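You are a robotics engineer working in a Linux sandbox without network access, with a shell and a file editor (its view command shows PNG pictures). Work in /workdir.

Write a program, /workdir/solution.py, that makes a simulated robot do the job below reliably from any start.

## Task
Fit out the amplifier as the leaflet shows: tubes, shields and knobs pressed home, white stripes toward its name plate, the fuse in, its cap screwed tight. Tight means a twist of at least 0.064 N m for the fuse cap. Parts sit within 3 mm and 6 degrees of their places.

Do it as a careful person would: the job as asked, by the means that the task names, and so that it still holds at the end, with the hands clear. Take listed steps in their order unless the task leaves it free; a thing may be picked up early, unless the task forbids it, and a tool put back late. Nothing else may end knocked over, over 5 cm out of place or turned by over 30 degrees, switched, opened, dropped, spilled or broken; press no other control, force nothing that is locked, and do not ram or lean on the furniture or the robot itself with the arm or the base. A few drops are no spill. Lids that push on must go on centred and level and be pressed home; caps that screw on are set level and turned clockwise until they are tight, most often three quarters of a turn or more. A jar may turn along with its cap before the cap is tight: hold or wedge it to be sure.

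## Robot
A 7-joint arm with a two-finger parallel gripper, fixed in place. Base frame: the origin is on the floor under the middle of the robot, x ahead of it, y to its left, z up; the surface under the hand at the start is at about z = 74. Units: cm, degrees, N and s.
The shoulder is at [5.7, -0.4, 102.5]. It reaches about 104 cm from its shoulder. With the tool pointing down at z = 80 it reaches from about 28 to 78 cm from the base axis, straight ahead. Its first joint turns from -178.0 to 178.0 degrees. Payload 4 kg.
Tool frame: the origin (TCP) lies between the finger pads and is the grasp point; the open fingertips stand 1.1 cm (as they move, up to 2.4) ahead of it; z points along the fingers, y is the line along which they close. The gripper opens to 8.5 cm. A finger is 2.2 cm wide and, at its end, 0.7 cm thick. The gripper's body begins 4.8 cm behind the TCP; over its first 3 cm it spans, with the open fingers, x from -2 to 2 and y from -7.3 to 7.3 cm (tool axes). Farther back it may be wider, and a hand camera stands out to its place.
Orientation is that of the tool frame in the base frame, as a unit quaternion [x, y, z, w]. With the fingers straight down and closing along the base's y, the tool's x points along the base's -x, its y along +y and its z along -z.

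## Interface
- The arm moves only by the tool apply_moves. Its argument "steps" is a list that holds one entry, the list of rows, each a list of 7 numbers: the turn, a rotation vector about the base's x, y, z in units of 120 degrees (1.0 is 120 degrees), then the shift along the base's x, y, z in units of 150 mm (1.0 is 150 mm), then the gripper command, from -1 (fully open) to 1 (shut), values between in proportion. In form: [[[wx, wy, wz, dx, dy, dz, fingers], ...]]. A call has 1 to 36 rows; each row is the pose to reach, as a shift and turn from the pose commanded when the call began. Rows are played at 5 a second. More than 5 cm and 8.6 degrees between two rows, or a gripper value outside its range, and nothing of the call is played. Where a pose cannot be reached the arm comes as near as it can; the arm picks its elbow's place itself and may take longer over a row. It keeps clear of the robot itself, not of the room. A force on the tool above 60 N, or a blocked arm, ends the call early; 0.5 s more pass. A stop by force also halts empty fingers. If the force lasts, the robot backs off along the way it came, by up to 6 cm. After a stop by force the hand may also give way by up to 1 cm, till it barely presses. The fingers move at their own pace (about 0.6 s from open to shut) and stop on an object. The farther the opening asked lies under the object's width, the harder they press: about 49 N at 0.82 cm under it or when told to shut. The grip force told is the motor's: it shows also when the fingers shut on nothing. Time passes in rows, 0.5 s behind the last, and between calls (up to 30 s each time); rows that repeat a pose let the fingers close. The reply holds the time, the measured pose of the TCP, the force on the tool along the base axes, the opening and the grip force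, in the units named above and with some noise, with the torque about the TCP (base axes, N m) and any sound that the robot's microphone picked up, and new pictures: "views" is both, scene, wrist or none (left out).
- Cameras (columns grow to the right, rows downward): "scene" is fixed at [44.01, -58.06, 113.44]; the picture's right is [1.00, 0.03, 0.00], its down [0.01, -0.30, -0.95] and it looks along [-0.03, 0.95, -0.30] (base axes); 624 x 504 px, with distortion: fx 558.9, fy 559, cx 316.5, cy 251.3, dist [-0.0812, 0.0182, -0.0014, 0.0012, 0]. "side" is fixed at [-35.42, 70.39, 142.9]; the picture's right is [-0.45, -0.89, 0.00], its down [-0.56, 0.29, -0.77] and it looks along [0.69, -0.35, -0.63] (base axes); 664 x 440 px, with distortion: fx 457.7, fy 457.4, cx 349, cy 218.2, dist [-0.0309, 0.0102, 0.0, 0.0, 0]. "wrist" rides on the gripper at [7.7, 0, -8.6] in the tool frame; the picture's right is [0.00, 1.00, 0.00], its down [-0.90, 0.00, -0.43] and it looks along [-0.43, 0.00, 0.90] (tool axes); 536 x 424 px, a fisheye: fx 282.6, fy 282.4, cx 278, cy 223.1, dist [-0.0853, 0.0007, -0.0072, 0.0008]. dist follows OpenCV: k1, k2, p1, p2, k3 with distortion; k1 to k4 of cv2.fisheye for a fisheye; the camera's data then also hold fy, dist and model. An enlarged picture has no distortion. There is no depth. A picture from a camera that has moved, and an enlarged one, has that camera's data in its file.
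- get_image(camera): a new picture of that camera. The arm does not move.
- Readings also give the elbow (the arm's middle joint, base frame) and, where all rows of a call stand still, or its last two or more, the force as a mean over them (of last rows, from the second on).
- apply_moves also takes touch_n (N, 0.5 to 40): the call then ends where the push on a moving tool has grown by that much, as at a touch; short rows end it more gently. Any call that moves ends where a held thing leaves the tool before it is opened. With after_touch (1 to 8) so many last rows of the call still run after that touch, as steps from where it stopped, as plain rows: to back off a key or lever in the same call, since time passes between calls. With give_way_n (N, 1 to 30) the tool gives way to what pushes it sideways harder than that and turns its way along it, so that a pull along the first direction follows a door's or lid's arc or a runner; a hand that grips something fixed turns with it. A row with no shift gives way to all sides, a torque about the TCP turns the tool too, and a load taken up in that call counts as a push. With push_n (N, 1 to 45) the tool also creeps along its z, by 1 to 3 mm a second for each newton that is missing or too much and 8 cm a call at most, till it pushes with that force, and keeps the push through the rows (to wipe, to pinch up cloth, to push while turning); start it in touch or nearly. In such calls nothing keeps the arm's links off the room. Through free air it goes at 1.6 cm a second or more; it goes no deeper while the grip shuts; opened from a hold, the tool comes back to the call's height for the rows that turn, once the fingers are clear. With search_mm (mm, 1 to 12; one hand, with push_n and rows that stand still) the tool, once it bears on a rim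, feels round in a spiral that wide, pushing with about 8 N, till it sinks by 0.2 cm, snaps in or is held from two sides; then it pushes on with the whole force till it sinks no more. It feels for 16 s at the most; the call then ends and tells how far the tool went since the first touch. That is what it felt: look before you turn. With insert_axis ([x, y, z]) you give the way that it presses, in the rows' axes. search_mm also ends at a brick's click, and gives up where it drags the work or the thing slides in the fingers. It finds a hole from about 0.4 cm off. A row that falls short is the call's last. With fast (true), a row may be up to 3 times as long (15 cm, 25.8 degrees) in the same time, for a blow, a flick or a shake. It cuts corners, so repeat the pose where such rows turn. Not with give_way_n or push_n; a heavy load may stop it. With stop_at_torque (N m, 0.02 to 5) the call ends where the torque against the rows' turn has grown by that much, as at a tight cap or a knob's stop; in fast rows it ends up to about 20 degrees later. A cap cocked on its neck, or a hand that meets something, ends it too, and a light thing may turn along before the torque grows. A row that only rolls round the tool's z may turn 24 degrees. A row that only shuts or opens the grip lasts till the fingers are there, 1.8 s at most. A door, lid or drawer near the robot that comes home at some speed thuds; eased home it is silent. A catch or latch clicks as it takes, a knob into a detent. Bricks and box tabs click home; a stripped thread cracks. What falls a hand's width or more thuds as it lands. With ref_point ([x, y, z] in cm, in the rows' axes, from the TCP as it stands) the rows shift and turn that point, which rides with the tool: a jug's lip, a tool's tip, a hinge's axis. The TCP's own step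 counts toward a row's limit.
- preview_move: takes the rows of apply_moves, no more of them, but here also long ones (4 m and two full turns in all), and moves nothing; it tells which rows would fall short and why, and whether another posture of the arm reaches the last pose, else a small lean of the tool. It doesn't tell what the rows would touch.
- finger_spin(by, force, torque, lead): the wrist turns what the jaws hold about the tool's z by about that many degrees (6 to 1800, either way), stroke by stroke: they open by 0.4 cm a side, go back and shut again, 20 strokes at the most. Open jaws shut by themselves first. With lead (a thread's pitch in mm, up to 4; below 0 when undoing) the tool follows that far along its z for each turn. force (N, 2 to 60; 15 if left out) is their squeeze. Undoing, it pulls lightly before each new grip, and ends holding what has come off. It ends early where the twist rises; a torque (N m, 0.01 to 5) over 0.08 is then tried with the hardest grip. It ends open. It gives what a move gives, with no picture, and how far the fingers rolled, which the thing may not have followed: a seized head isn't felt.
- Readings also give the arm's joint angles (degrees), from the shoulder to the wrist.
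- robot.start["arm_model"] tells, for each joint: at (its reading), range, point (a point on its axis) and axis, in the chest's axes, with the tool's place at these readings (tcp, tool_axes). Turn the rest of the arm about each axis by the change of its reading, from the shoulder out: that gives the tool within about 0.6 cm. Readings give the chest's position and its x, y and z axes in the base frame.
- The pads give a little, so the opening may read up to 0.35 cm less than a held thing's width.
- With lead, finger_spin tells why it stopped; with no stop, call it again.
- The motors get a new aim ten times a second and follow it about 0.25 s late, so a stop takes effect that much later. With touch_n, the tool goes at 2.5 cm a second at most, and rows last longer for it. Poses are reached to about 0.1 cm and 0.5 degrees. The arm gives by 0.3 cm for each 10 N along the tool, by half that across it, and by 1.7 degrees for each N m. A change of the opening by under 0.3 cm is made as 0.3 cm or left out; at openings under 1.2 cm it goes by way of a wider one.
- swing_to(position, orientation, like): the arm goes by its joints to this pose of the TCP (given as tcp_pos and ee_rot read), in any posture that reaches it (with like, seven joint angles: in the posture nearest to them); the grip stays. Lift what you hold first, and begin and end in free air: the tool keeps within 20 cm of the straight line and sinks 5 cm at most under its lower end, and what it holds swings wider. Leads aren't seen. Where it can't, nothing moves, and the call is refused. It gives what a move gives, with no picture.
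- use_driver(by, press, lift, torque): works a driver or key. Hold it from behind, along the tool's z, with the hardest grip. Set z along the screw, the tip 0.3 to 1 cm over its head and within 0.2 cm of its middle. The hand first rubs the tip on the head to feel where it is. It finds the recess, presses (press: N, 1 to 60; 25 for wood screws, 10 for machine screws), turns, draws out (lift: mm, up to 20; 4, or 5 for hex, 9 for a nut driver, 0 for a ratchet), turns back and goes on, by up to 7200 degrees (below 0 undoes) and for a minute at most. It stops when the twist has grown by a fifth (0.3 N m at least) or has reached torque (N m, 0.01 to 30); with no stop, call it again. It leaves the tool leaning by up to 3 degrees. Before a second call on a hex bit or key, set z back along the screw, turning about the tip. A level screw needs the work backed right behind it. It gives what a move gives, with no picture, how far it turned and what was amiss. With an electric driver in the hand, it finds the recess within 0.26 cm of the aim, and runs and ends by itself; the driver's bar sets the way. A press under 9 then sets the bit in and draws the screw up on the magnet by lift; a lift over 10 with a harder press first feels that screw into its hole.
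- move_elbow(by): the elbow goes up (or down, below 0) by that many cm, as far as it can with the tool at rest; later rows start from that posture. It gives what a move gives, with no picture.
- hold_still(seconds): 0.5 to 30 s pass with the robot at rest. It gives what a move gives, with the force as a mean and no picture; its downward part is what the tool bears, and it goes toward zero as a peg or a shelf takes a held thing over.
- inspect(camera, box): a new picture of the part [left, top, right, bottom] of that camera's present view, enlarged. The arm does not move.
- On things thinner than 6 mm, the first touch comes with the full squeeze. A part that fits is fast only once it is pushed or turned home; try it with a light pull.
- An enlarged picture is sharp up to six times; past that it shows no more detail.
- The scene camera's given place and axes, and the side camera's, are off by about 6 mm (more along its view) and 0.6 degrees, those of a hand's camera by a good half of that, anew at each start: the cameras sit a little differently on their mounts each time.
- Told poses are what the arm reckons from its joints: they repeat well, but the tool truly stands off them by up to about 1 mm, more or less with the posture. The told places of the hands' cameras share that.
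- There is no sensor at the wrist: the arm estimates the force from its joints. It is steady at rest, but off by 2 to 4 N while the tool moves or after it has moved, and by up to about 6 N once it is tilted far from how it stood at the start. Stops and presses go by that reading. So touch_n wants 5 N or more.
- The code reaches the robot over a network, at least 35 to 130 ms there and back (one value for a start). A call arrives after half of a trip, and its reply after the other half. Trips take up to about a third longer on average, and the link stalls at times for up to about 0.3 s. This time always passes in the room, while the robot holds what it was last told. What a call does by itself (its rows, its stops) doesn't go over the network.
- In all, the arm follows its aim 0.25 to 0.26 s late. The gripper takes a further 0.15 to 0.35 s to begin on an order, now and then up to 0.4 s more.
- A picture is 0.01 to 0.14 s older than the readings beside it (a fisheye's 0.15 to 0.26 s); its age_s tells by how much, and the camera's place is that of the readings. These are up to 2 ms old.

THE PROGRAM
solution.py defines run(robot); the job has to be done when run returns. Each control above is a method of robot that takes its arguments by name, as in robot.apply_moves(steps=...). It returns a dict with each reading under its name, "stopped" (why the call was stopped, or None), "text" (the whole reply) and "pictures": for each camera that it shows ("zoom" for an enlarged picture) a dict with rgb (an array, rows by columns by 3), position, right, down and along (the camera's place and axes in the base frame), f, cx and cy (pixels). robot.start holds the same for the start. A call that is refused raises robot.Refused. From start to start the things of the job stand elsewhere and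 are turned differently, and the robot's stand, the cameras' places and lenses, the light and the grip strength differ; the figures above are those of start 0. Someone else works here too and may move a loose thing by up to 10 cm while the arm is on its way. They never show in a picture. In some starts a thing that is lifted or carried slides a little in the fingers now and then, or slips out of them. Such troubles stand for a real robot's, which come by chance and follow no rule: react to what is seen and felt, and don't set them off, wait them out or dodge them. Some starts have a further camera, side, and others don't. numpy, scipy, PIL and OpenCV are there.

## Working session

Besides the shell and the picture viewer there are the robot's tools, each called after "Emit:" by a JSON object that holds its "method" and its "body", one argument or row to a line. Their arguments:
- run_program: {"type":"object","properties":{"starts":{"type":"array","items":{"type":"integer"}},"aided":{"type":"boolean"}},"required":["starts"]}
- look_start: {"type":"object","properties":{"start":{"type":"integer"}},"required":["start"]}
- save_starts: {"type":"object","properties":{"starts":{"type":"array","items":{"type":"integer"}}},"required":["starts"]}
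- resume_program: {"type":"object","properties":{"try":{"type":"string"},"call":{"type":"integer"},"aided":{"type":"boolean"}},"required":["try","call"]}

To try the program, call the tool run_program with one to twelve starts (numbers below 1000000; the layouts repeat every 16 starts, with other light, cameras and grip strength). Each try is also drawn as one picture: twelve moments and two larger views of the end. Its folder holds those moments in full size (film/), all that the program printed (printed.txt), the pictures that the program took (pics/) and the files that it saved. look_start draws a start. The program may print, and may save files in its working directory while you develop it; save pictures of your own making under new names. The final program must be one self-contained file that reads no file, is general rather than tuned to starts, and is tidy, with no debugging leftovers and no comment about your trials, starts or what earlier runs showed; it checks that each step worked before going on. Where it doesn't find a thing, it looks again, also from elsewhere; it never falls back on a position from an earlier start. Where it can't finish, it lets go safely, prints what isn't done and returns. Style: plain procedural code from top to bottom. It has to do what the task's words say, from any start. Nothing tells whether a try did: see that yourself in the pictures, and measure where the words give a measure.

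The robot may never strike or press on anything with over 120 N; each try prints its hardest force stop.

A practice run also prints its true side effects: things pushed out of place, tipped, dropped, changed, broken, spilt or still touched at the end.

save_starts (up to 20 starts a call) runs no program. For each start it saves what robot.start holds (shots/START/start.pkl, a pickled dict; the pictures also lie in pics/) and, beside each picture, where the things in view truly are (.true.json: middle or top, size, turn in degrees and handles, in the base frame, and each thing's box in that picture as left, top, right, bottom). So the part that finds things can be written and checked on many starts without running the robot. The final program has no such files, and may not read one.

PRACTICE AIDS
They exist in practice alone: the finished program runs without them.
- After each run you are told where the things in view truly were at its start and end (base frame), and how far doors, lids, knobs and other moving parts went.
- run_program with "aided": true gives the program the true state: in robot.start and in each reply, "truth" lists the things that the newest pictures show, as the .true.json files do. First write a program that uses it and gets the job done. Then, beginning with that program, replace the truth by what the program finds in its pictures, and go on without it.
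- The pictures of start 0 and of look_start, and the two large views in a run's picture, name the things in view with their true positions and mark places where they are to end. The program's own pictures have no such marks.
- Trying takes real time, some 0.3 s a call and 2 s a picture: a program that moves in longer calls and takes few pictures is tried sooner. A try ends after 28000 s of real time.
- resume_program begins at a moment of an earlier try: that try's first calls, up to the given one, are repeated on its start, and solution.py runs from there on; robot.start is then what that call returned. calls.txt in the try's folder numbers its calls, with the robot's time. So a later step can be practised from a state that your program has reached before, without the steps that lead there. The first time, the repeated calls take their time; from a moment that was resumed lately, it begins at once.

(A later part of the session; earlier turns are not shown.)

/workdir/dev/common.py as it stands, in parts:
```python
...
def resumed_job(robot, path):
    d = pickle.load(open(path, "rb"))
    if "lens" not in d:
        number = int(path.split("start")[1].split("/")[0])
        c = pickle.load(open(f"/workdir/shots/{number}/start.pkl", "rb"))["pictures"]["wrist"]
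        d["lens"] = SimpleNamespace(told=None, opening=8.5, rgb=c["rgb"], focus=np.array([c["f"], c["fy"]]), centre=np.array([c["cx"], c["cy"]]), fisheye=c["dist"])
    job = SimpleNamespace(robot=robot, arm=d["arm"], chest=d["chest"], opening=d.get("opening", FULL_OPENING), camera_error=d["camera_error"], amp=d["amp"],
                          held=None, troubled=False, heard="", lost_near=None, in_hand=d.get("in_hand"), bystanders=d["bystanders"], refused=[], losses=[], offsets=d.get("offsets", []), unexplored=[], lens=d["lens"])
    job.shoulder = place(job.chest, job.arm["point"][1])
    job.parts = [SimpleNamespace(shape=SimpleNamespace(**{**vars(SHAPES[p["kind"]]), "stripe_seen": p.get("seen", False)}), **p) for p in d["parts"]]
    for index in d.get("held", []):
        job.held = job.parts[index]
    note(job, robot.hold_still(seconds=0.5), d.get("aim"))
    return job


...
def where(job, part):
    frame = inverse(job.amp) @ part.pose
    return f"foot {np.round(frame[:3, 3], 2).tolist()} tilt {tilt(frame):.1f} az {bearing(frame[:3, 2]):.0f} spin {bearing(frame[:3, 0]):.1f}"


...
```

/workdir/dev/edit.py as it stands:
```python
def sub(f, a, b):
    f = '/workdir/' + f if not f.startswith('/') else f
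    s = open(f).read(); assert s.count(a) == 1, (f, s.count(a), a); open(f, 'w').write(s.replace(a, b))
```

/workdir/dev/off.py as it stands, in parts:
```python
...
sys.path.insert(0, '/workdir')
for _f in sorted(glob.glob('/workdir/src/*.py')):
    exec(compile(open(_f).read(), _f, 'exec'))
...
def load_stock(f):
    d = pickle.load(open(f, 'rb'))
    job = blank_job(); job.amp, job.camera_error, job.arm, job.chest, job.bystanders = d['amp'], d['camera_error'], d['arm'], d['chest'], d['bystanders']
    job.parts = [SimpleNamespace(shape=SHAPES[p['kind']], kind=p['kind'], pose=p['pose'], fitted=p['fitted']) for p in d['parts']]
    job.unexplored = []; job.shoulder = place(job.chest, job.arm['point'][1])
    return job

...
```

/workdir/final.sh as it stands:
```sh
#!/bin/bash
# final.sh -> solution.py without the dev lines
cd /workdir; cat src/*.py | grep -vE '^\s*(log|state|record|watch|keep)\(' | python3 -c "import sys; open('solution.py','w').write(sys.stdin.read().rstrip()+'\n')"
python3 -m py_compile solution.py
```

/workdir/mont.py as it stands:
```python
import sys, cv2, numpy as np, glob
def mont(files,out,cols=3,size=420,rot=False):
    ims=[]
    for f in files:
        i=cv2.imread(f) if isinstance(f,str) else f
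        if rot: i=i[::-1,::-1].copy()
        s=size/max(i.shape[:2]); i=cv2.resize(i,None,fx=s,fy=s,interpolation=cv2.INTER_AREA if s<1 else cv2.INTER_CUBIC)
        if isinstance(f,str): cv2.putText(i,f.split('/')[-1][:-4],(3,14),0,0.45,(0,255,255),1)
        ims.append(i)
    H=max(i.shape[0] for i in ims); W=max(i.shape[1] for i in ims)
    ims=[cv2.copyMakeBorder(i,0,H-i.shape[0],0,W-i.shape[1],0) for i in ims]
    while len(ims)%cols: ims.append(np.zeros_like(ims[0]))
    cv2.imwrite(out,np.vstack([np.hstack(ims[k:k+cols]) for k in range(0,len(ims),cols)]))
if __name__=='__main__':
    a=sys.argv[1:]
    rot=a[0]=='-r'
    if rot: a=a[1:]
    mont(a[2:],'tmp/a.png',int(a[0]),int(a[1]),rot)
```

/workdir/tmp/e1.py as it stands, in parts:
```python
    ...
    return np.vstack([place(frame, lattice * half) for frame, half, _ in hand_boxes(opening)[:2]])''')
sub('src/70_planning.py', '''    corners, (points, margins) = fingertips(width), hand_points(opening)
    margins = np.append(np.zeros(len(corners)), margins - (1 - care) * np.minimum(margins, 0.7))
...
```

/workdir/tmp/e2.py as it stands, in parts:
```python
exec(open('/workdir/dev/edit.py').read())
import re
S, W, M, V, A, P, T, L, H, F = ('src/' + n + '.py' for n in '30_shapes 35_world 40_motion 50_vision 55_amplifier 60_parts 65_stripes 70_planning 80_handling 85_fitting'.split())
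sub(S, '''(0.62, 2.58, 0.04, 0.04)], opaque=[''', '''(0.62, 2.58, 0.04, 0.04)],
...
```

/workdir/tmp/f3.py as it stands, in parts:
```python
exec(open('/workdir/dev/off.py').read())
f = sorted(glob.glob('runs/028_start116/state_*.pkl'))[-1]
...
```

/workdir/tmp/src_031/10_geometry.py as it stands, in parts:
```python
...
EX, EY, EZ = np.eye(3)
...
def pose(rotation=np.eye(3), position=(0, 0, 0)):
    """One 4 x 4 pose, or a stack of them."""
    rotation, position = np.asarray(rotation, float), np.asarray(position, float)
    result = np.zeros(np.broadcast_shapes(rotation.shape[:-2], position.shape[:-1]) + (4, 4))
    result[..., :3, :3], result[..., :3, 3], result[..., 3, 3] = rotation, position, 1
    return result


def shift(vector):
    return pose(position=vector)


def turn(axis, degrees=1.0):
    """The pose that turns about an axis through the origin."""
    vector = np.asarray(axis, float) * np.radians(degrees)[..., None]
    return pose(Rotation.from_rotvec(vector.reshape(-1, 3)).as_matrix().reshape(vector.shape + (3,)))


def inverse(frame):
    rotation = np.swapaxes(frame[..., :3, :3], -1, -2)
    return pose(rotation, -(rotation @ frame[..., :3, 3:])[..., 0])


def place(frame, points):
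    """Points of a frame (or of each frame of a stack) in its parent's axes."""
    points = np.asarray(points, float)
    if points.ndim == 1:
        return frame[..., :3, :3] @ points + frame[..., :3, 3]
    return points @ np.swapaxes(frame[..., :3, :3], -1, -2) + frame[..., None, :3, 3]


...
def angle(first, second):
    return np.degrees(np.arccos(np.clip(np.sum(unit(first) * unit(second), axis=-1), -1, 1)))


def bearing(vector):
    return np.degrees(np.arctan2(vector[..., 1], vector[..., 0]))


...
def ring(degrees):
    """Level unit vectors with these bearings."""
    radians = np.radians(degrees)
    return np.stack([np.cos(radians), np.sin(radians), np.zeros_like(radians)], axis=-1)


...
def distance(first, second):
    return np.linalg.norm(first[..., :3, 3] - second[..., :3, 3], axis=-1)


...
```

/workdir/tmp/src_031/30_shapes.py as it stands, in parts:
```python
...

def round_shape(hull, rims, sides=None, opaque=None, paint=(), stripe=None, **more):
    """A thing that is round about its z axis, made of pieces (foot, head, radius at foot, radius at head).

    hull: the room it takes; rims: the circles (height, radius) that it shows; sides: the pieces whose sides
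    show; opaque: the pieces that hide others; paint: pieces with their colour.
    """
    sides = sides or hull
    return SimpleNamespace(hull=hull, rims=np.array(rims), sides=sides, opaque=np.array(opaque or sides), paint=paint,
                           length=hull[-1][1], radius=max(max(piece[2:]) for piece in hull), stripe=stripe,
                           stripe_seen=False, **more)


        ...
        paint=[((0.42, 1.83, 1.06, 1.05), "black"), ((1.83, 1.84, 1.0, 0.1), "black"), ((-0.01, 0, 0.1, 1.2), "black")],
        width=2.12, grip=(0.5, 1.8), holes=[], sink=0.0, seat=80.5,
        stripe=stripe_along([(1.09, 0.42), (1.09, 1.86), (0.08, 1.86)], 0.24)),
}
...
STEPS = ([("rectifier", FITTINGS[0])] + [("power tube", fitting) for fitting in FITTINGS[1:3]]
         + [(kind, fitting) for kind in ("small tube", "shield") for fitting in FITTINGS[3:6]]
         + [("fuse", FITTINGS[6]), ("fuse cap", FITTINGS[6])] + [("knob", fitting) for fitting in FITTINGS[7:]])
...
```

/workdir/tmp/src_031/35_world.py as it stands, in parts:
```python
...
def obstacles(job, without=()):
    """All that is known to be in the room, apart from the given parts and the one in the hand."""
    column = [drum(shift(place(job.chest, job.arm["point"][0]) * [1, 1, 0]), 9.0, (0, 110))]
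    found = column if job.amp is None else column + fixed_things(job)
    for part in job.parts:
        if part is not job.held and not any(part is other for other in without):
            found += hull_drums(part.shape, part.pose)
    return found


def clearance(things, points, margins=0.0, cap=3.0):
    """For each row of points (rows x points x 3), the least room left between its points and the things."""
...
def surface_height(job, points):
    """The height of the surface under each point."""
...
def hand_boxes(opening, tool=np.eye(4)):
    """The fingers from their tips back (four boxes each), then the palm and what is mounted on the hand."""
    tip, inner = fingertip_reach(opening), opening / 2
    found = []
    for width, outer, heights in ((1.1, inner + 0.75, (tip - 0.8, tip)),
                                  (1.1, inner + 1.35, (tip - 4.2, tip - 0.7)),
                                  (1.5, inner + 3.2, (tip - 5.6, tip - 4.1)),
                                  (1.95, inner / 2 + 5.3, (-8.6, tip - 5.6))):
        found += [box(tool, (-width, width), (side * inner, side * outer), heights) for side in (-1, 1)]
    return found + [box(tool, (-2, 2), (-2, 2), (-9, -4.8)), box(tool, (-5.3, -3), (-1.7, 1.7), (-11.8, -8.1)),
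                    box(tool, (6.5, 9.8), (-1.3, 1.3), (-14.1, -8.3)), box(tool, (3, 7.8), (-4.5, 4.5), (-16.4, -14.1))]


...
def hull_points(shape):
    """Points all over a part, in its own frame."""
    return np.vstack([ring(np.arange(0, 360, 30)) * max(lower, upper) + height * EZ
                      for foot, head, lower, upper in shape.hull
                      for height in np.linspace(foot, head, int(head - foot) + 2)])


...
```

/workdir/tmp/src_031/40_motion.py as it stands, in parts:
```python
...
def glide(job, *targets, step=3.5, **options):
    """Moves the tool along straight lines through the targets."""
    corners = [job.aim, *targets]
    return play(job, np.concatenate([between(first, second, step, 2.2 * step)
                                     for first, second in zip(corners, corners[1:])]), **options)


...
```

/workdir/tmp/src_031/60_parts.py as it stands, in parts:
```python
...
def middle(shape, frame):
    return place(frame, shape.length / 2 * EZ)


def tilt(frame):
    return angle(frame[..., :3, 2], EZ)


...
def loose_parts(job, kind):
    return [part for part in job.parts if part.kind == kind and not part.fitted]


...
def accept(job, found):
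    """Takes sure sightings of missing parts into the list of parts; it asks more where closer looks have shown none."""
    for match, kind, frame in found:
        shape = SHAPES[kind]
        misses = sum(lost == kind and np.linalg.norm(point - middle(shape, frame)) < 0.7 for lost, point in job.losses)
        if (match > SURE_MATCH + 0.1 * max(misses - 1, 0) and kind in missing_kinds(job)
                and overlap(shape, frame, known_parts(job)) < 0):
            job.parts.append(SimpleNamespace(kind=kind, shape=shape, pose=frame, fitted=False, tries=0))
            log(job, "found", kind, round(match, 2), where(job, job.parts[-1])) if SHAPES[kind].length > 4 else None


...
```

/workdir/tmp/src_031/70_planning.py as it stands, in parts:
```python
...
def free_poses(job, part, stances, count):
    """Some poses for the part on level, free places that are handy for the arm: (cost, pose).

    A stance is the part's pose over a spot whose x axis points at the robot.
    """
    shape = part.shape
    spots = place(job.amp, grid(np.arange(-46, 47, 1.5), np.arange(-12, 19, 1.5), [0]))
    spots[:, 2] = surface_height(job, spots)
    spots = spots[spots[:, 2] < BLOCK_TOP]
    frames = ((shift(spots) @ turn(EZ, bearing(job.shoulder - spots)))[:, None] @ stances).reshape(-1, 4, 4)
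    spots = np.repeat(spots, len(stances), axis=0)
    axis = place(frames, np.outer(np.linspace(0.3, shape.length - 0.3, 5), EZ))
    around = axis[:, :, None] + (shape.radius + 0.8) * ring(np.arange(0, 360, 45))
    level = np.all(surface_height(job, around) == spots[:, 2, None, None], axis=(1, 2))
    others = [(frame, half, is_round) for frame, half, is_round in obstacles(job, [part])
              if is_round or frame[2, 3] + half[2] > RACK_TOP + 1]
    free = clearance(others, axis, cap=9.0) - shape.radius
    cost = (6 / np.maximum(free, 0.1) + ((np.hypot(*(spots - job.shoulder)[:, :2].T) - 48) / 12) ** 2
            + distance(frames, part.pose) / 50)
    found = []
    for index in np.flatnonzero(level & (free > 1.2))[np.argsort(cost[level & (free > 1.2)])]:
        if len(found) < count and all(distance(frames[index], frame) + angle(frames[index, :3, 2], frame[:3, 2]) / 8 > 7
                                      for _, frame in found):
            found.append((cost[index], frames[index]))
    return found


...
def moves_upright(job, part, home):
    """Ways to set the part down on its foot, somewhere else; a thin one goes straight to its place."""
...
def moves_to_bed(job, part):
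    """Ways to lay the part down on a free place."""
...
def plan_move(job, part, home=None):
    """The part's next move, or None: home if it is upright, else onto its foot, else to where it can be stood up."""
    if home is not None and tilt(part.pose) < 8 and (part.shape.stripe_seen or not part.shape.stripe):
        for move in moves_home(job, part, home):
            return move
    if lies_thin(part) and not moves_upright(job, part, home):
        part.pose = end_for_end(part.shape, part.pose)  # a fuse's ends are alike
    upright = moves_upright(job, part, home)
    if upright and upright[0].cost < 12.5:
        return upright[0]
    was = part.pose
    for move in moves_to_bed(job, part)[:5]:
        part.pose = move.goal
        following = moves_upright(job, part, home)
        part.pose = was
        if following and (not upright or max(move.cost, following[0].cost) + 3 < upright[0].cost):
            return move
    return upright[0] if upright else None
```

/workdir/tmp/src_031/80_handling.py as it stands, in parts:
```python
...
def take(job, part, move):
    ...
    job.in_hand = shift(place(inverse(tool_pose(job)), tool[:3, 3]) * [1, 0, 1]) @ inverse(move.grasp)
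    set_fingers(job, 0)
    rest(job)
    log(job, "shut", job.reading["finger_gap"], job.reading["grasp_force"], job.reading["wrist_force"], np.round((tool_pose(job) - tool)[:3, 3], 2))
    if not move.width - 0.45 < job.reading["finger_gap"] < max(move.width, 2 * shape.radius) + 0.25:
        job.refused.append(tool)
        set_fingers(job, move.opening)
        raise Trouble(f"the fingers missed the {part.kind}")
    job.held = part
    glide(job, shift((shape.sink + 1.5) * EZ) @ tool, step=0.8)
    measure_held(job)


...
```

```bash
cd /workdir && cat > tmp/e3.py <<'E'
exec(open('/workdir/dev/edit.py').read())
S, W, M, V, A, P, T, L, H, F = ('src/' + n + '.py' for n in '30_shapes 35_world 40_motion 50_vision 55_amplifier 60_parts 65_stripes 70_planning 80_handling 85_fitting'.split())
sub(S, '''paint=(), stripe=None, **more):''', '''paint=(), stripe=None, lie=90, **more):''')
sub(S, '''    show; opaque: the pieces that hide others; paint: pieces with their colour.
''', '''    show; opaque: the pieces that hide others; paint: pieces with their colour; lie: its tilt when it lies.
''')
sub(S, '''                           stripe_seen=False, **more)''', '''                           stripe_seen=False, lie=lie, **more)''')
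sub(S, '''holes=[], sink=0.0, seat=80.5,
''', '''holes=[], sink=0.0, seat=80.5, lie=100,
''')
sub(P, '''fitted=False, tries=0))''', '''former=[], fitted=False, tries=0))''')
sub(L, '''    """Some poses for the part on level, free places that are handy for the arm: (cost, pose).
''', '''    """Some new poses for the part on level, free places that are handy for the arm: (cost, pose).
''')
sub(L, '''    found = []
    for index in np.flatnonzero(level & (free > 1.2))[np.argsort(cost[level & (free > 1.2)])]:
        if len(found) < count and all(distance(frames[index], frame) + angle(frames[index, :3, 2], frame[:3, 2]) / 8 > 7
                                      for _, frame in found):
            found.append((cost[index], frames[index]))
    return found
''', '''    found, used = [], [part.pose] + part.former
    for index in np.flatnonzero(level & (free > 1.2))[np.argsort(cost[level & (free > 1.2)])]:
        if len(found) < count and all(distance(frames[index], frame) + angle(frames[index, :3, 2], frame[:3, 2]) / 8 > 7
                                      for frame in used):
            found.append((cost[index], frames[index]))
            used.append(frames[index])
    return found
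''')
sub(L, '''    shape = part.shape
    stances = shift(shape.radius * EZ) @ turn(EZ, [-80, -40, 40, 80]) @ turn(EY, 90) @ shift(-shape.length / 2 * EZ)
    return free_poses(job, part, stances, 8)
''', '''    lying = turn(EY, part.shape.lie) @ shift(-part.shape.length / 2 * EZ)
    underside = place(lying, hull_points(part.shape))[:, 2].min()
    return free_poses(job, part, shift(-underside * EZ) @ turn(EZ, [-80, -40, 40, 80]) @ lying, 8)
''')
sub(L, '''    if upright and upright[0].cost < 12.5:
        return upright[0]
    was = part.pose
    for move in moves_to_bed(job, part)[:5]:
        part.pose = move.goal
        following = moves_upright(job, part, home)
        part.pose = was
        if following and (not upright or max(move.cost, following[0].cost) + 3 < upright[0].cost):
            return move
    return upright[0] if upright else None
''', '''    choices, was = [(move.cost - 3, move) for move in upright[:1]], part.pose
    if not upright or upright[0].cost > 12.5 + 2 * len(part.former):
        for move in moves_to_bed(job, part)[:8]:
            part.pose = move.goal
            choices += [(max(move.cost, following.cost), move) for following in moves_upright(job, part, home)[:1]]
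            part.pose = was
    return min(choices, key=lambda choice: choice[0])[1] if choices else None
''')
sub(H, '''    job.held = part
    glide(''', '''    job.held = part
    part.former.append(part.pose)
    glide(''')
sub('dev/off.py', "fitted=p['fitted'])", "fitted=p['fitted'], former=[], tries=0)")
sub('dev/off.py', "sorted(glob.glob('/workdir/src/*.py'))", "sorted(glob.glob(os.environ.get('SRC', '/workdir/src') + '/*.py'))")
sub('dev/common.py', '''    for index in d.get("held", []):''', '''    for part in job.parts:
        part.former = getattr(part, "former", [])
    for index in d.get("held", []):''')
E
python3 tmp/e3.py && cat > dev/plansim.py <<'E'
"""closed-loop planner simulation: python3 dev/plansim.py kinds repeats spread  (SRC=dir picks the source)"""
exec(open('/workdir/dev/off.py').read())
kinds, repeats, spread = sys.argv[1].split(','), int(sys.argv[2]), float(sys.argv[3])
runs = {}
for r in sorted(glob.glob('/workdir/runs/02[1278]_start*')):
    if 'fitted out' in open(r + '/printed.txt').read() and os.path.exists(r + '/stock.pkl'): runs[int(r.split('start')[1]) % 16] = r
rng = np.random.default_rng(1)
def settle(job, part, frame):
    shape = part.shape
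    if tilt(frame) < 8:
        return shift(np.append(rng.normal(0, 0.08, 2), 0)) @ frame
    c = middle(shape, frame) + np.append(rng.normal(0, 0.25, 2), 0)
    t = {'knob': 100, 'fuse cap': 89}.get(part.kind, 90) + rng.normal(0, 0.7)
    c[2] = surface_height(job, c[None])[0] + {'knob': 1.17}.get(part.kind, shape.radius) + rng.normal(0, 0.04)
    return shift(c) @ turn(EZ, bearing(frame[:3, 2]) + rng.normal(0, 5)) @ turn(EY, t) @ turn(EZ, rng.uniform(0, 360)) @ shift(-shape.length / 2 * EZ)
for layout, run in sorted(runs.items()):
    out = []
    for rep in range(repeats):
        job = load_stock(run + '/stock.pkl')
        for kind, (_, spot) in STEPS:
            part = min(loose_parts(job, kind), key=lambda p: tilt(p.pose) > 8)
            home = job.amp @ shift([spot[0], spot[1], part.shape.seat])
            if kind in kinds:
                part.shape = SimpleNamespace(**{**vars(part.shape), 'stripe_seen': True})
                if tilt(part.pose) < 8: part.pose = pose(turn(EZ, rng.uniform(0, 360))[:3, :3], part.pose[:3, 3])
                if spread and not (part.shape.holes and tilt(part.pose) < 8):
                    for _ in range(200):
                        c = middle(part.shape, part.pose) + rng.uniform(0, spread) * ring(rng.uniform(0, 360))
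                        f = settle(job, part, shift(c) @ turn(EZ, rng.uniform(0, 360)) @ turn(EY, 90) @ shift(-part.shape.length / 2 * EZ))
                        pts = place(f, hull_points(part.shape)); local = place(inverse(job.amp), c)
                        if local[1] > -19 and np.ptp(surface_height(job, pts)) == 0 and clearance([t for t in obstacles(job, [part])], pts[None] + 0.2 * EZ)[0] > 0.05: part.pose = f; break
                first, trail, t0 = where(job, part), [], time.time()
                for n in range(8):
                    m = plan_move(job, part, home)
                    if m is None: trail.append('NONE'); break
                    trail.append(('H' if distance(m.goal, home) < 0.1 else 'u' if tilt(m.goal) < 8 else 'b') + f'{m.cost:.0f}')
                    if trail[-1][0] == 'H': break
                    part.former.append(part.pose); part.pose = settle(job, part, m.goal)
                out.append(kind[:2] + ':' + '-'.join(trail) + (f' ({first})' if trail[-1][0] != 'H' else ''))
            part.pose, part.fitted = home, True
    print(layout, ' '.join(out), flush=True)
E
export OMP_NUM_THREADS=1 OPENBLAS_NUM_THREADS=1
(SRC=/workdir/tmp/src_031 timeout 550 python3 dev/plansim.py knob 2 0 > tmp/ps_old.txt 2>&1 &  timeout 550 python3 dev/plansim.py knob 2 0 > tmp/ps_new.txt 2>&1; wait); echo OLD; cat tmp/ps_old.txt; echo NEW; cat tmp/ps_new.txt
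```

```text
OLD
0 kn:H4 kn:H4 kn:H4 kn:H4
1 kn:H5 kn:H4 kn:H4 kn:H4
2 kn:H4 kn:H4 kn:H4 kn:H4
3 kn:H4 kn:H4 kn:H4 kn:H4
4 kn:H12 kn:b7-b6-b6-b6-u13-H4 kn:H4 kn:b7-b6-b6-b6-b6-b6-b6-b6 (foot [14.54, -15.43, 75.23] tilt 98.4 az -84 spin 98.8)
5 kn:H4 kn:b6-u14-H4 kn:H4 kn:b6-u13-H4
6 kn:H5 kn:H6 kn:H5 kn:H6
7 kn:H11 kn:H4 kn:H9 kn:H4
8 kn:H4 kn:H4 kn:H4 kn:H4
9 kn:H4 kn:H4 kn:H4 kn:H4
10 kn:H13 kn:H5 kn:H13 kn:H6
11 kn:H4 kn:H4 kn:H4 kn:H4
12 kn:H4 kn:H4 kn:H4 kn:H4
13 kn:H4 kn:u10-H4 kn:H4 kn:u10-H4
14 kn:H4 kn:H4 kn:H4 kn:H6
15 kn:H4 kn:H4 kn:H4 kn:H4
NEW
0 kn:H4 kn:H4 kn:H4 kn:H4
1 kn:H5 kn:H4 kn:H4 kn:H4
2 kn:H4 kn:H4 kn:H4 kn:H4
3 kn:H4 kn:H4 kn:H4 kn:H4
4 kn:H12 kn:b7-u13-H4 kn:H6 kn:b7-u13-H4
5 kn:H4 kn:b7-u13-H4 kn:H4 kn:b7-b7-u13-H4
6 kn:H4 kn:H12 kn:H4 kn:H9
7 kn:H10 kn:H4 kn:H9 kn:H4
8 kn:H4 kn:H4 kn:H4 kn:H4
9 kn:H5 kn:H4 kn:H4 kn:H4
10 kn:H16 kn:H5 kn:H13 kn:H4
11 kn:H4 kn:H4 kn:H4 kn:H4
12 kn:H4 kn:H4 kn:H4 kn:H4
13 kn:H4 kn:u10-H4 kn:H4 kn:u10-H4
14 kn:H6 kn:H4 kn:H6 kn:H6
15 kn:H4 kn:H4 kn:H4 kn:H4
```

```bash
cd /workdir && export OMP_NUM_THREADS=1 OPENBLAS_NUM_THREADS=1
K="rectifier,power tube,shield,fuse cap"
(SRC=/workdir/tmp/src_031 timeout 570 python3 dev/plansim.py "$K" 1 0 > tmp/ps_old.txt 2>&1 &  timeout 570 python3 dev/plansim.py "$K" 1 0 > tmp/ps_new.txt 2>&1; wait); echo OLD; cat tmp/ps_old.txt; echo NEW; cat tmp/ps_new.txt
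```

```text
OLD
0 re:b5-u9-H2 po:H2 po:H2 sh:u7-H3 sh:u7-H3 sh:b5-u7-H3 fu:b10-u9-H3
1 re:u12-H2 po:H2 po:H3 sh:u7-H3 sh:u7-H3 sh:b7-u7-H3 fu:b5-u8-H3
2 re:b6-u9-H2 po:H3 po:b7-u9-H2 sh:H3 sh:u7-H3 sh:u9-H3 fu:u11-H3
3 re:b7-u9-H2 po:H3 po:b6-u9-H2 sh:u7-H3 sh:b7-u8-H3 sh:u7-H3 fu:b5-u8-H3
4 re:u11-H2 po:H3 po:b6-u9-H2 sh:u7-H3 sh:u12-H3 sh:u11-H3 fu:u9-H3
5 re:u8-H2 po:H2 po:u9-H2 sh:u9-H3 sh:u8-H3 sh:u7-H3 fu:u11-H3
6 re:u8-H2 po:H2 po:u9-H2 sh:u12-H3 sh:u7-H3 sh:u7-H3 fu:b6-u10-H3
7 re:u8-H2 po:H2 po:u10-H2 sh:u10-H3 sh:u7-H3 sh:b10-u6-H3 fu:b9-b5-u11-H3
8 re:b6-u8-H2 po:H3 po:b8-u9-H2 sh:b5-u7-H3 sh:u7-H3 sh:u8-H3 fu:u9-H3
9 re:u11-H2 po:H2 po:b8-u8-H2 sh:u14-H3 sh:u7-H3 sh:b6-u7-H3 fu:b9-u10-H3
10 re:b7-u9-H2 po:H2 po:b6-u9-H2 sh:b7-u7-H3 sh:b6-u8-H3 sh:u6-H3 fu:b6-u8-H3
11 re:u10-H2 po:H2 po:b7-u8-H2 sh:u10-H3 sh:u8-H3 sh:u7-H3 fu:u9-H3
12 re:u11-H2 po:H2 po:b7-u8-H2 sh:u9-H3 sh:u11-H3 sh:u7-H3 fu:b5-u8-H3
13 re:b10-u12-H2 po:H2 po:b8-u9-H2 sh:b12-u9-H3 sh:u10-H3 sh:b7-u7-H3 fu:u9-H3
14 re:u10-H2 po:H4 po:u12-H4 sh:u10-H3 sh:u9-H3 sh:u10-H3 fu:b7-u9-H3
15 re:b8-b5-u9-H2 po:H3 po:u9-H2 sh:b6-u11-H3 sh:b6-u11-H3 sh:u7-H3 fu:b9-u8-H3
NEW
0 re:b5-u9-H2 po:H2 po:H2 sh:u7-H3 sh:u7-H3 sh:b5-u7-H3 fu:b10-u9-H3
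1 re:u12-H2 po:H2 po:H3 sh:u7-H3 sh:u7-H3 sh:b7-u7-H3 fu:b5-u8-H3
2 re:b6-u9-H2 po:H3 po:b7-u9-H2 sh:H3 sh:u7-H3 sh:u9-H3 fu:u11-H3
3 re:b7-u9-H2 po:H3 po:b6-u9-H2 sh:u7-H3 sh:b7-u8-H3 sh:u7-H3 fu:b5-u8-H3
4 re:u11-H2 po:H3 po:b6-u9-H2 sh:u7-H3 sh:u12-H3 sh:u11-H3 fu:u9-H3
5 re:u8-H2 po:H2 po:u9-H2 sh:u9-H3 sh:u8-H3 sh:u7-H3 fu:u11-H3
6 re:u8-H2 po:H2 po:u9-H2 sh:u12-H3 sh:u7-H3 sh:u7-H3 fu:b7-u8-H3
7 re:u8-H2 po:H2 po:u10-H2 sh:u10-H3 sh:u7-H3 sh:b10-u6-H3 fu:b9-u9-H3
8 re:b6-u8-H2 po:H3 po:b8-u8-H2 sh:b5-u7-H3 sh:u7-H3 sh:u8-H3 fu:u9-H3
9 re:u11-H2 po:H2 po:b8-u8-H2 sh:u14-H3 sh:u7-H3 sh:b6-u7-H3 fu:b9-u8-H3
```

```bash
cd /workdir && pgrep -af plansim; cat > tmp/e4.py <<'E'
exec(open('/workdir/dev/edit.py').read())
sub('src/70_planning.py', '''            part.pose = was
    return min(choices''', '''            part.pose = was
            if any(cost < 9.5 for cost, _ in choices):
                break
    return min(choices''')
E
python3 tmp/e4.py && sed -n '/^def plan_move/,$p' src/70_planning.py
export OMP_NUM_THREADS=1 OPENBLAS_NUM_THREADS=1
(timeout 2400 python3 dev/plansim.py "rectifier,power tube,shield,fuse cap" 1 0 > tmp/ps_a.txt 2>&1; timeout 2400 python3 dev/plansim.py "rectifier,power tube,shield,fuse cap" 1 10 > tmp/ps_c.txt 2>&1) &
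timeout 3000 python3 dev/plansim.py "knob" 3 10 > tmp/ps_b.txt 2>&1; wait; for f in a b c; do echo "== $f"; cat tmp/ps_$f.txt; done
```

```text
def plan_move(job, part, home=None):
    """The part's next move, or None: home if it is upright, else onto its foot, else to where it can be stood up."""
    if home is not None and tilt(part.pose) < 8 and (part.shape.stripe_seen or not part.shape.stripe):
        for move in moves_home(job, part, home):
            return move
    if lies_thin(part) and not moves_upright(job, part, home):
        part.pose = end_for_end(part.shape, part.pose)  # a fuse's ends are alike
    upright = moves_upright(job, part, home)
    choices, was = [(move.cost - 3, move) for move in upright[:1]], part.pose
    if not upright or upright[0].cost > 12.5 + 2 * len(part.former):
        for move in moves_to_bed(job, part)[:8]:
            part.pose = move.goal
            choices += [(max(move.cost, following.cost), move) for following in moves_upright(job, part, home)[:1]]
            part.pose = was
            if any(cost < 9.5 for cost, _ in choices):
                break
    return min(choices, key=lambda choice: choice[0])[1] if choices else None
Still running in the background as job /tmp/bash_jobs.1000/74dd39c60066 (pid 14443).
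```

```bash
cd /workdir; for f in a b c; do echo "== $f"; cat tmp/ps_$f.txt; done
```

```text
== a
0 re:b5-u9-H2 po:H2 po:H2 sh:u7-H3 sh:u7-H3 sh:b5-u7-H3 fu:b10-u9-H3
1 re:u12-H2 po:H2 po:H3 sh:u7-H3 sh:u7-H3 sh:b7-u7-H3 fu:b5-u8-H3
2 re:b6-u9-H2 po:H3 po:b7-u9-H2 sh:H3 sh:u7-H3 sh:u9-H3 fu:u11-H3
3 re:b7-u9-H2 po:H3 po:b6-u9-H2 sh:u7-H3 sh:b7-u8-H3 sh:u7-H3 fu:b5-u8-H3
4 re:u11-H2 po:H3 po:b6-u9-H2 sh:u7-H3 sh:u12-H3 sh:u11-H3 fu:u9-H3
5 re:u8-H2 po:H2 po:u9-H2 sh:u9-H3 sh:u8-H3 sh:u7-H3 fu:u11-H3
6 re:u8-H2 po:H2 po:u9-H2 sh:u12-H3 sh:u7-H3 sh:u7-H3 fu:b6-u10-H3
7 re:u8-H2 po:H2 po:u10-H2 sh:u10-H3 sh:u7-H3 sh:b10-u6-H3 fu:b9-u9-H3
8 re:b6-u8-H2 po:H3 po:b8-u8-H2 sh:b5-u7-H3 sh:u7-H3 sh:u8-H3 fu:u9-H3
9 re:u11-H2 po:H2 po:b8-u8-H2 sh:u14-H3 sh:u7-H3 sh:b6-u7-H3 fu:b9-u8-H3
10 re:b7-u9-H2 po:H2 po:b6-u8-H2 sh:b7-u7-H3 sh:b6-u8-H3 sh:u6-H3 fu:b6-u8-H3
11 re:u10-H2 po:H2 po:b7-u8-H2 sh:u10-H3 sh:u8-H3 sh:u7-H3 fu:u9-H3
12 re:u11-H2 po:H2 po:b7-u9-H2 sh:u9-H3 sh:u11-H3 sh:u7-H3 fu:b5-u8-H3
13 re:b10-u10-H2 po:H2 po:b8-u8-H2 sh:b12-u7-H3 sh:u10-H3 sh:b7-u10-H3 fu:u9-H3
14 re:u10-H2 po:H4 po:u12-H4 sh:u10-H3 sh:u9-H3 sh:u10-H3 fu:b7-u9-H3
15 re:b8-u8-H2 po:H3 po:u9-H2 sh:b6-u12-H3 sh:b6-u11-H3 sh:u7-H3 fu:b9-u8-H3
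== b
0 kn:b8-u12-H5 kn:b8-u14-H4 kn:b8-u12-H4 kn:b9-u12-H4 kn:u14-H4 kn:b9-u14-H4
1 kn:b10-u13-H5 kn:b8-u13-H4 kn:b8-u12-H4 kn:b7-u13-H4 kn:u13-H5 kn:u15-H4
2 kn:u13-H4 kn:b7-u13-H4 kn:b7-b7-u14-H5 kn:b7-u13-H4 kn:b7-b7-u12-H4 kn:b7-u13-H4
3 kn:b13-u13-H4 kn:b8-u13-H4 kn:NONE (foot [25.88, 16.97, 75.39] tilt 100.8 az -110 spin 142.0) kn:b7-u13-H4 kn:b7-u13-H4 kn:b7-u13-H4
4 kn:b8-u13-H5 kn:b8-u13-H4 kn:b7-u13-H5 kn:NONE (foot [16.53, -12.62, 76.5] tilt 99.0 az 75 spin -15.6) kn:b7-u13-H4 kn:b7-u13-H4
5 kn:b7-u13-H4 kn:u14-H4 kn:b7-b7-u12-H4 kn:b7-u13-H4 kn:b6-u13-H4 kn:u15-H4
6 kn:b7-u12-H4 kn:b7-u15-H4 kn:b9-u13-H5 kn:b8-u13-H4 kn:u13-H4 kn:b7-u13-H4
7 kn:NONE (foot [34.67, 15.32, 75.28] tilt 99.4 az 54 spin 7.9) kn:b8-u13-H4 kn:b12-u14-H4 kn:b9-u12-H4 kn:NONE (foot [29.33, 17.44, 75.33] tilt 100.0 az -48 spin 37.7) kn:b7-u13-H4
8 kn:b7-u12-H4 kn:u15-H4 kn:b7-u13-H4 kn:u16-H4 kn:b9-u13-H4 kn:b7-u13-H4
9 kn:u14-H4 kn:b7-u13-H4 kn:u14-H5 kn:b7-u13-H4 kn:u14-H4 kn:b7-b7-u13-H4
10 kn:b15-u13-H4 kn:NONE (foot [35.11, -5.75, 76.47] tilt 99.3 az -172 spin 65.7) kn:b8-b7-b8-u14-H4 kn:b7-u12-H4 kn:NONE (foot [12.52, 12.6, 76.51] tilt 101.1 az -101 spin 16.6) kn:b9-u12-H4
11 kn:u13-H4 kn:b7-u13-H4 kn:b8-b7-u13-H4 kn:u14-H4 kn:b9-b7-u12-H4 kn:u12-H4
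12 kn:b7-b7-u13-H4 kn:NONE (foot [4.44, 16.29, 75.32] tilt 99.3 az -27 spin 38.8) kn:b8-u14-H4 kn:b7-u13-H4 kn:u12-H4 kn:b7-u12-H4
13 kn:b7-u13-H4 kn:NONE (foot [-4.59, 17.02, 75.38] tilt 101.0 az 83 spin 20.7) kn:NONE (foot [18.8, -11.44, 76.57] tilt 100.4 az 133 spin -148.6) kn:b9-u12-H4 kn:u13-H4 kn:b12-u13-H4
14 kn:b9-u13-H6 kn:NONE (foot [12.35, 12.44, 76.5] tilt 100.1 az -120 spin 152.3) kn:b13-u13-H9 kn:b9-u13-H4 kn:b9-u13-H6 kn:NONE (foot [13.02, 18.56, 75.29] tilt 100.2 az -30 spin -116.0)
15 kn:b7-u13-H4 kn:u14-H4 kn:b7-u12-H4 kn:u13-H4 kn:b9-u12-H4 kn:b8-u13-H4
== c
0 re:b5-u14-H2 po:H2 po:H2 sh:u7-H3 sh:b5-u7-H3 sh:u10-H3 fu:b5-u8-H3
1 re:u11-H2 po:H2 po:H3 sh:b6-u7-H3 sh:b5-u7-H3 sh:u7-H3 fu:u8-H3
2 re:b6-u8-H2 po:H3 po:b8-u9-H2 sh:u7-H3 sh:u8-H3 sh:u7-H3 fu:u9-H3
3 re:b8-u9-H2 po:H3 po:u9-H2 sh:u8-H3 sh:u7-H3 sh:b5-u7-H3 fu:b7-u9-H3
4 re:NONE (foot [-48.58, 9.94, 75.69] tilt 91.1 az 45 spin 134.0) po:H3 po:u12-H2 sh:u8-H3 sh:b4-u7-H3 sh:b6-u8-H3 fu:u8-H3
5 re:b6-u9-H2 po:H2 po:u12-H2 sh:u10-H3 sh:u7-H3 sh:b6-u8-H3 fu:b6-u9-H3
6 re:b4-u8-H2 po:H2 po:u10-H2 sh:u7-H3 sh:u7-H3 sh:b5-u7-H3 fu:b10-u9-H3
7 re:u8-H2 po:H2 po:b4-u8-H2 sh:u12-H3 sh:u7-H3 sh:b5-u7-H3 fu:u9-H3
8 re:b6-u9-H2 po:H3 po:u11-H2 sh:b5-u6-H3 sh:u11-H3 sh:u9-H3 fu:u8-H3
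9 re:u12-H2 po:H2 po:b5-u9-H2 sh:b8-u7-H3 sh:b5-u8-H3 sh:u11-H3 fu:u9-H3
10 re:u10-H2 po:H2 po:u9-H2 sh:u12-H3 sh:u8-H3 sh:u8-H3 fu:b7-u8-H3
11 re:u9-H2 po:H2 po:u9-H2 sh:u7-H3 sh:u9-H3 sh:b4-u8-H3 fu:u9-H3
12 re:u9-H2 po:H2 po:u9-H2 sh:u8-H3 sh:u9-H3 sh:u8-H3 fu:b6-u8-H3
13 re:b7-u9-H2 po:H2 po:u10-H2 sh:u8-H3 sh:b7-u8-H3 sh:b8-u8-H3 fu:u10-H3
14 re:u10-H2 po:H4 po:u10-H4 sh:u7-H3 sh:u7-H3 sh:u9-H3 fu:b5-u9-H3
15 re:b7-u9-H2 po:H3 po:u8-H2 sh:u7-H3 sh:u7-H3 sh:u7-H3 fu:u8-H3
```

```bash
cd /workdir && ./final.sh && awk 'length>120 {print FNR": "$0}' solution.py; python3 tmp/unused.py | head -5; diff tmp/final_031.py solution.py
```

```text
unused top-level run
swing unused {None}
socket_edges unused {'eye'}
align_amplifier unused {'eye'}
find_polygon unused {'eye'}
177c177
< def round_shape(hull, rims, sides=None, opaque=None, paint=(), stripe=None, **more):
---
> def round_shape(hull, rims, sides=None, opaque=None, paint=(), stripe=None, lie=90, **more):
181c181
<     show; opaque: the pieces that hide others; paint: pieces with their colour.
---
>     show; opaque: the pieces that hide others; paint: pieces with their colour; lie: its tilt when it lies.
186c186
<                            stripe_seen=False, **more)
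---
>                            stripe_seen=False, lie=lie, **more)
237c237
<         width=2.12, grip=(0.5, 1.8), holes=[], sink=0.0, seat=80.5,
---
>         width=2.12, grip=(0.5, 1.8), holes=[], sink=0.0, seat=80.5, lie=100,
1239c1239
<             job.parts.append(SimpleNamespace(kind=kind, shape=shape, pose=frame, fitted=False, tries=0))
---
>             job.parts.append(SimpleNamespace(kind=kind, shape=shape, pose=frame, former=[], fitted=False, tries=0))
1498c1498
<     """Some poses for the part on level, free places that are handy for the arm: (cost, pose).
---
>     """Some new poses for the part on level, free places that are handy for the arm: (cost, pose).
1516c1516
<     found = []
---
>     found, used = [], [part.pose] + part.former
1519c1519
<                                       for _, frame in found):
---
>                                       for frame in used):
1520a1521
>             used.append(frames[index])
1536,1538c1537,1539
<     shape = part.shape
<     stances = shift(shape.radius * EZ) @ turn(EZ, [-80, -40, 40, 80]) @ turn(EY, 90) @ shift(-shape.length / 2 * EZ)
<     return free_poses(job, part, stances, 8)
---
>     lying = turn(EY, part.shape.lie) @ shift(-part.shape.length / 2 * EZ)
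>     underside = place(lying, hull_points(part.shape))[:, 2].min()
>     return free_poses(job, part, shift(-underside * EZ) @ turn(EZ, [-80, -40, 40, 80]) @ lying, 8)
1593,1602c1594,1602
<     if upright and upright[0].cost < 12.5:
<         return upright[0]
<     was = part.pose
<     for move in moves_to_bed(job, part)[:5]:
<         part.pose = move.goal
<         following = moves_upright(job, part, home)
<         part.pose = was
<         if following and (not upright or max(move.cost, following[0].cost) + 3 < upright[0].cost):
<             return move
<     return upright[0] if upright else None
---
>     choices, was = [(move.cost - 3, move) for move in upright[:1]], part.pose
>     if not upright or upright[0].cost > 12.5 + 2 * len(part.former):
>         for move in moves_to_bed(job, part)[:8]:
>             part.pose = move.goal
>             choices += [(max(move.cost, following.cost), move) for following in moves_upright(job, part, home)[:1]]
>             part.pose = was
>             if any(cost < 9.5 for cost, _ in choices):
>                 break
>     return min(choices, key=lambda choice: choice[0])[1] if choices else None
1689a1690
>     part.former.append(part.pose)
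```

```bash
cd /workdir && cp -r src tmp/src_032 && cp solution.py tmp/final_032.py
```

```text
(no output)
```

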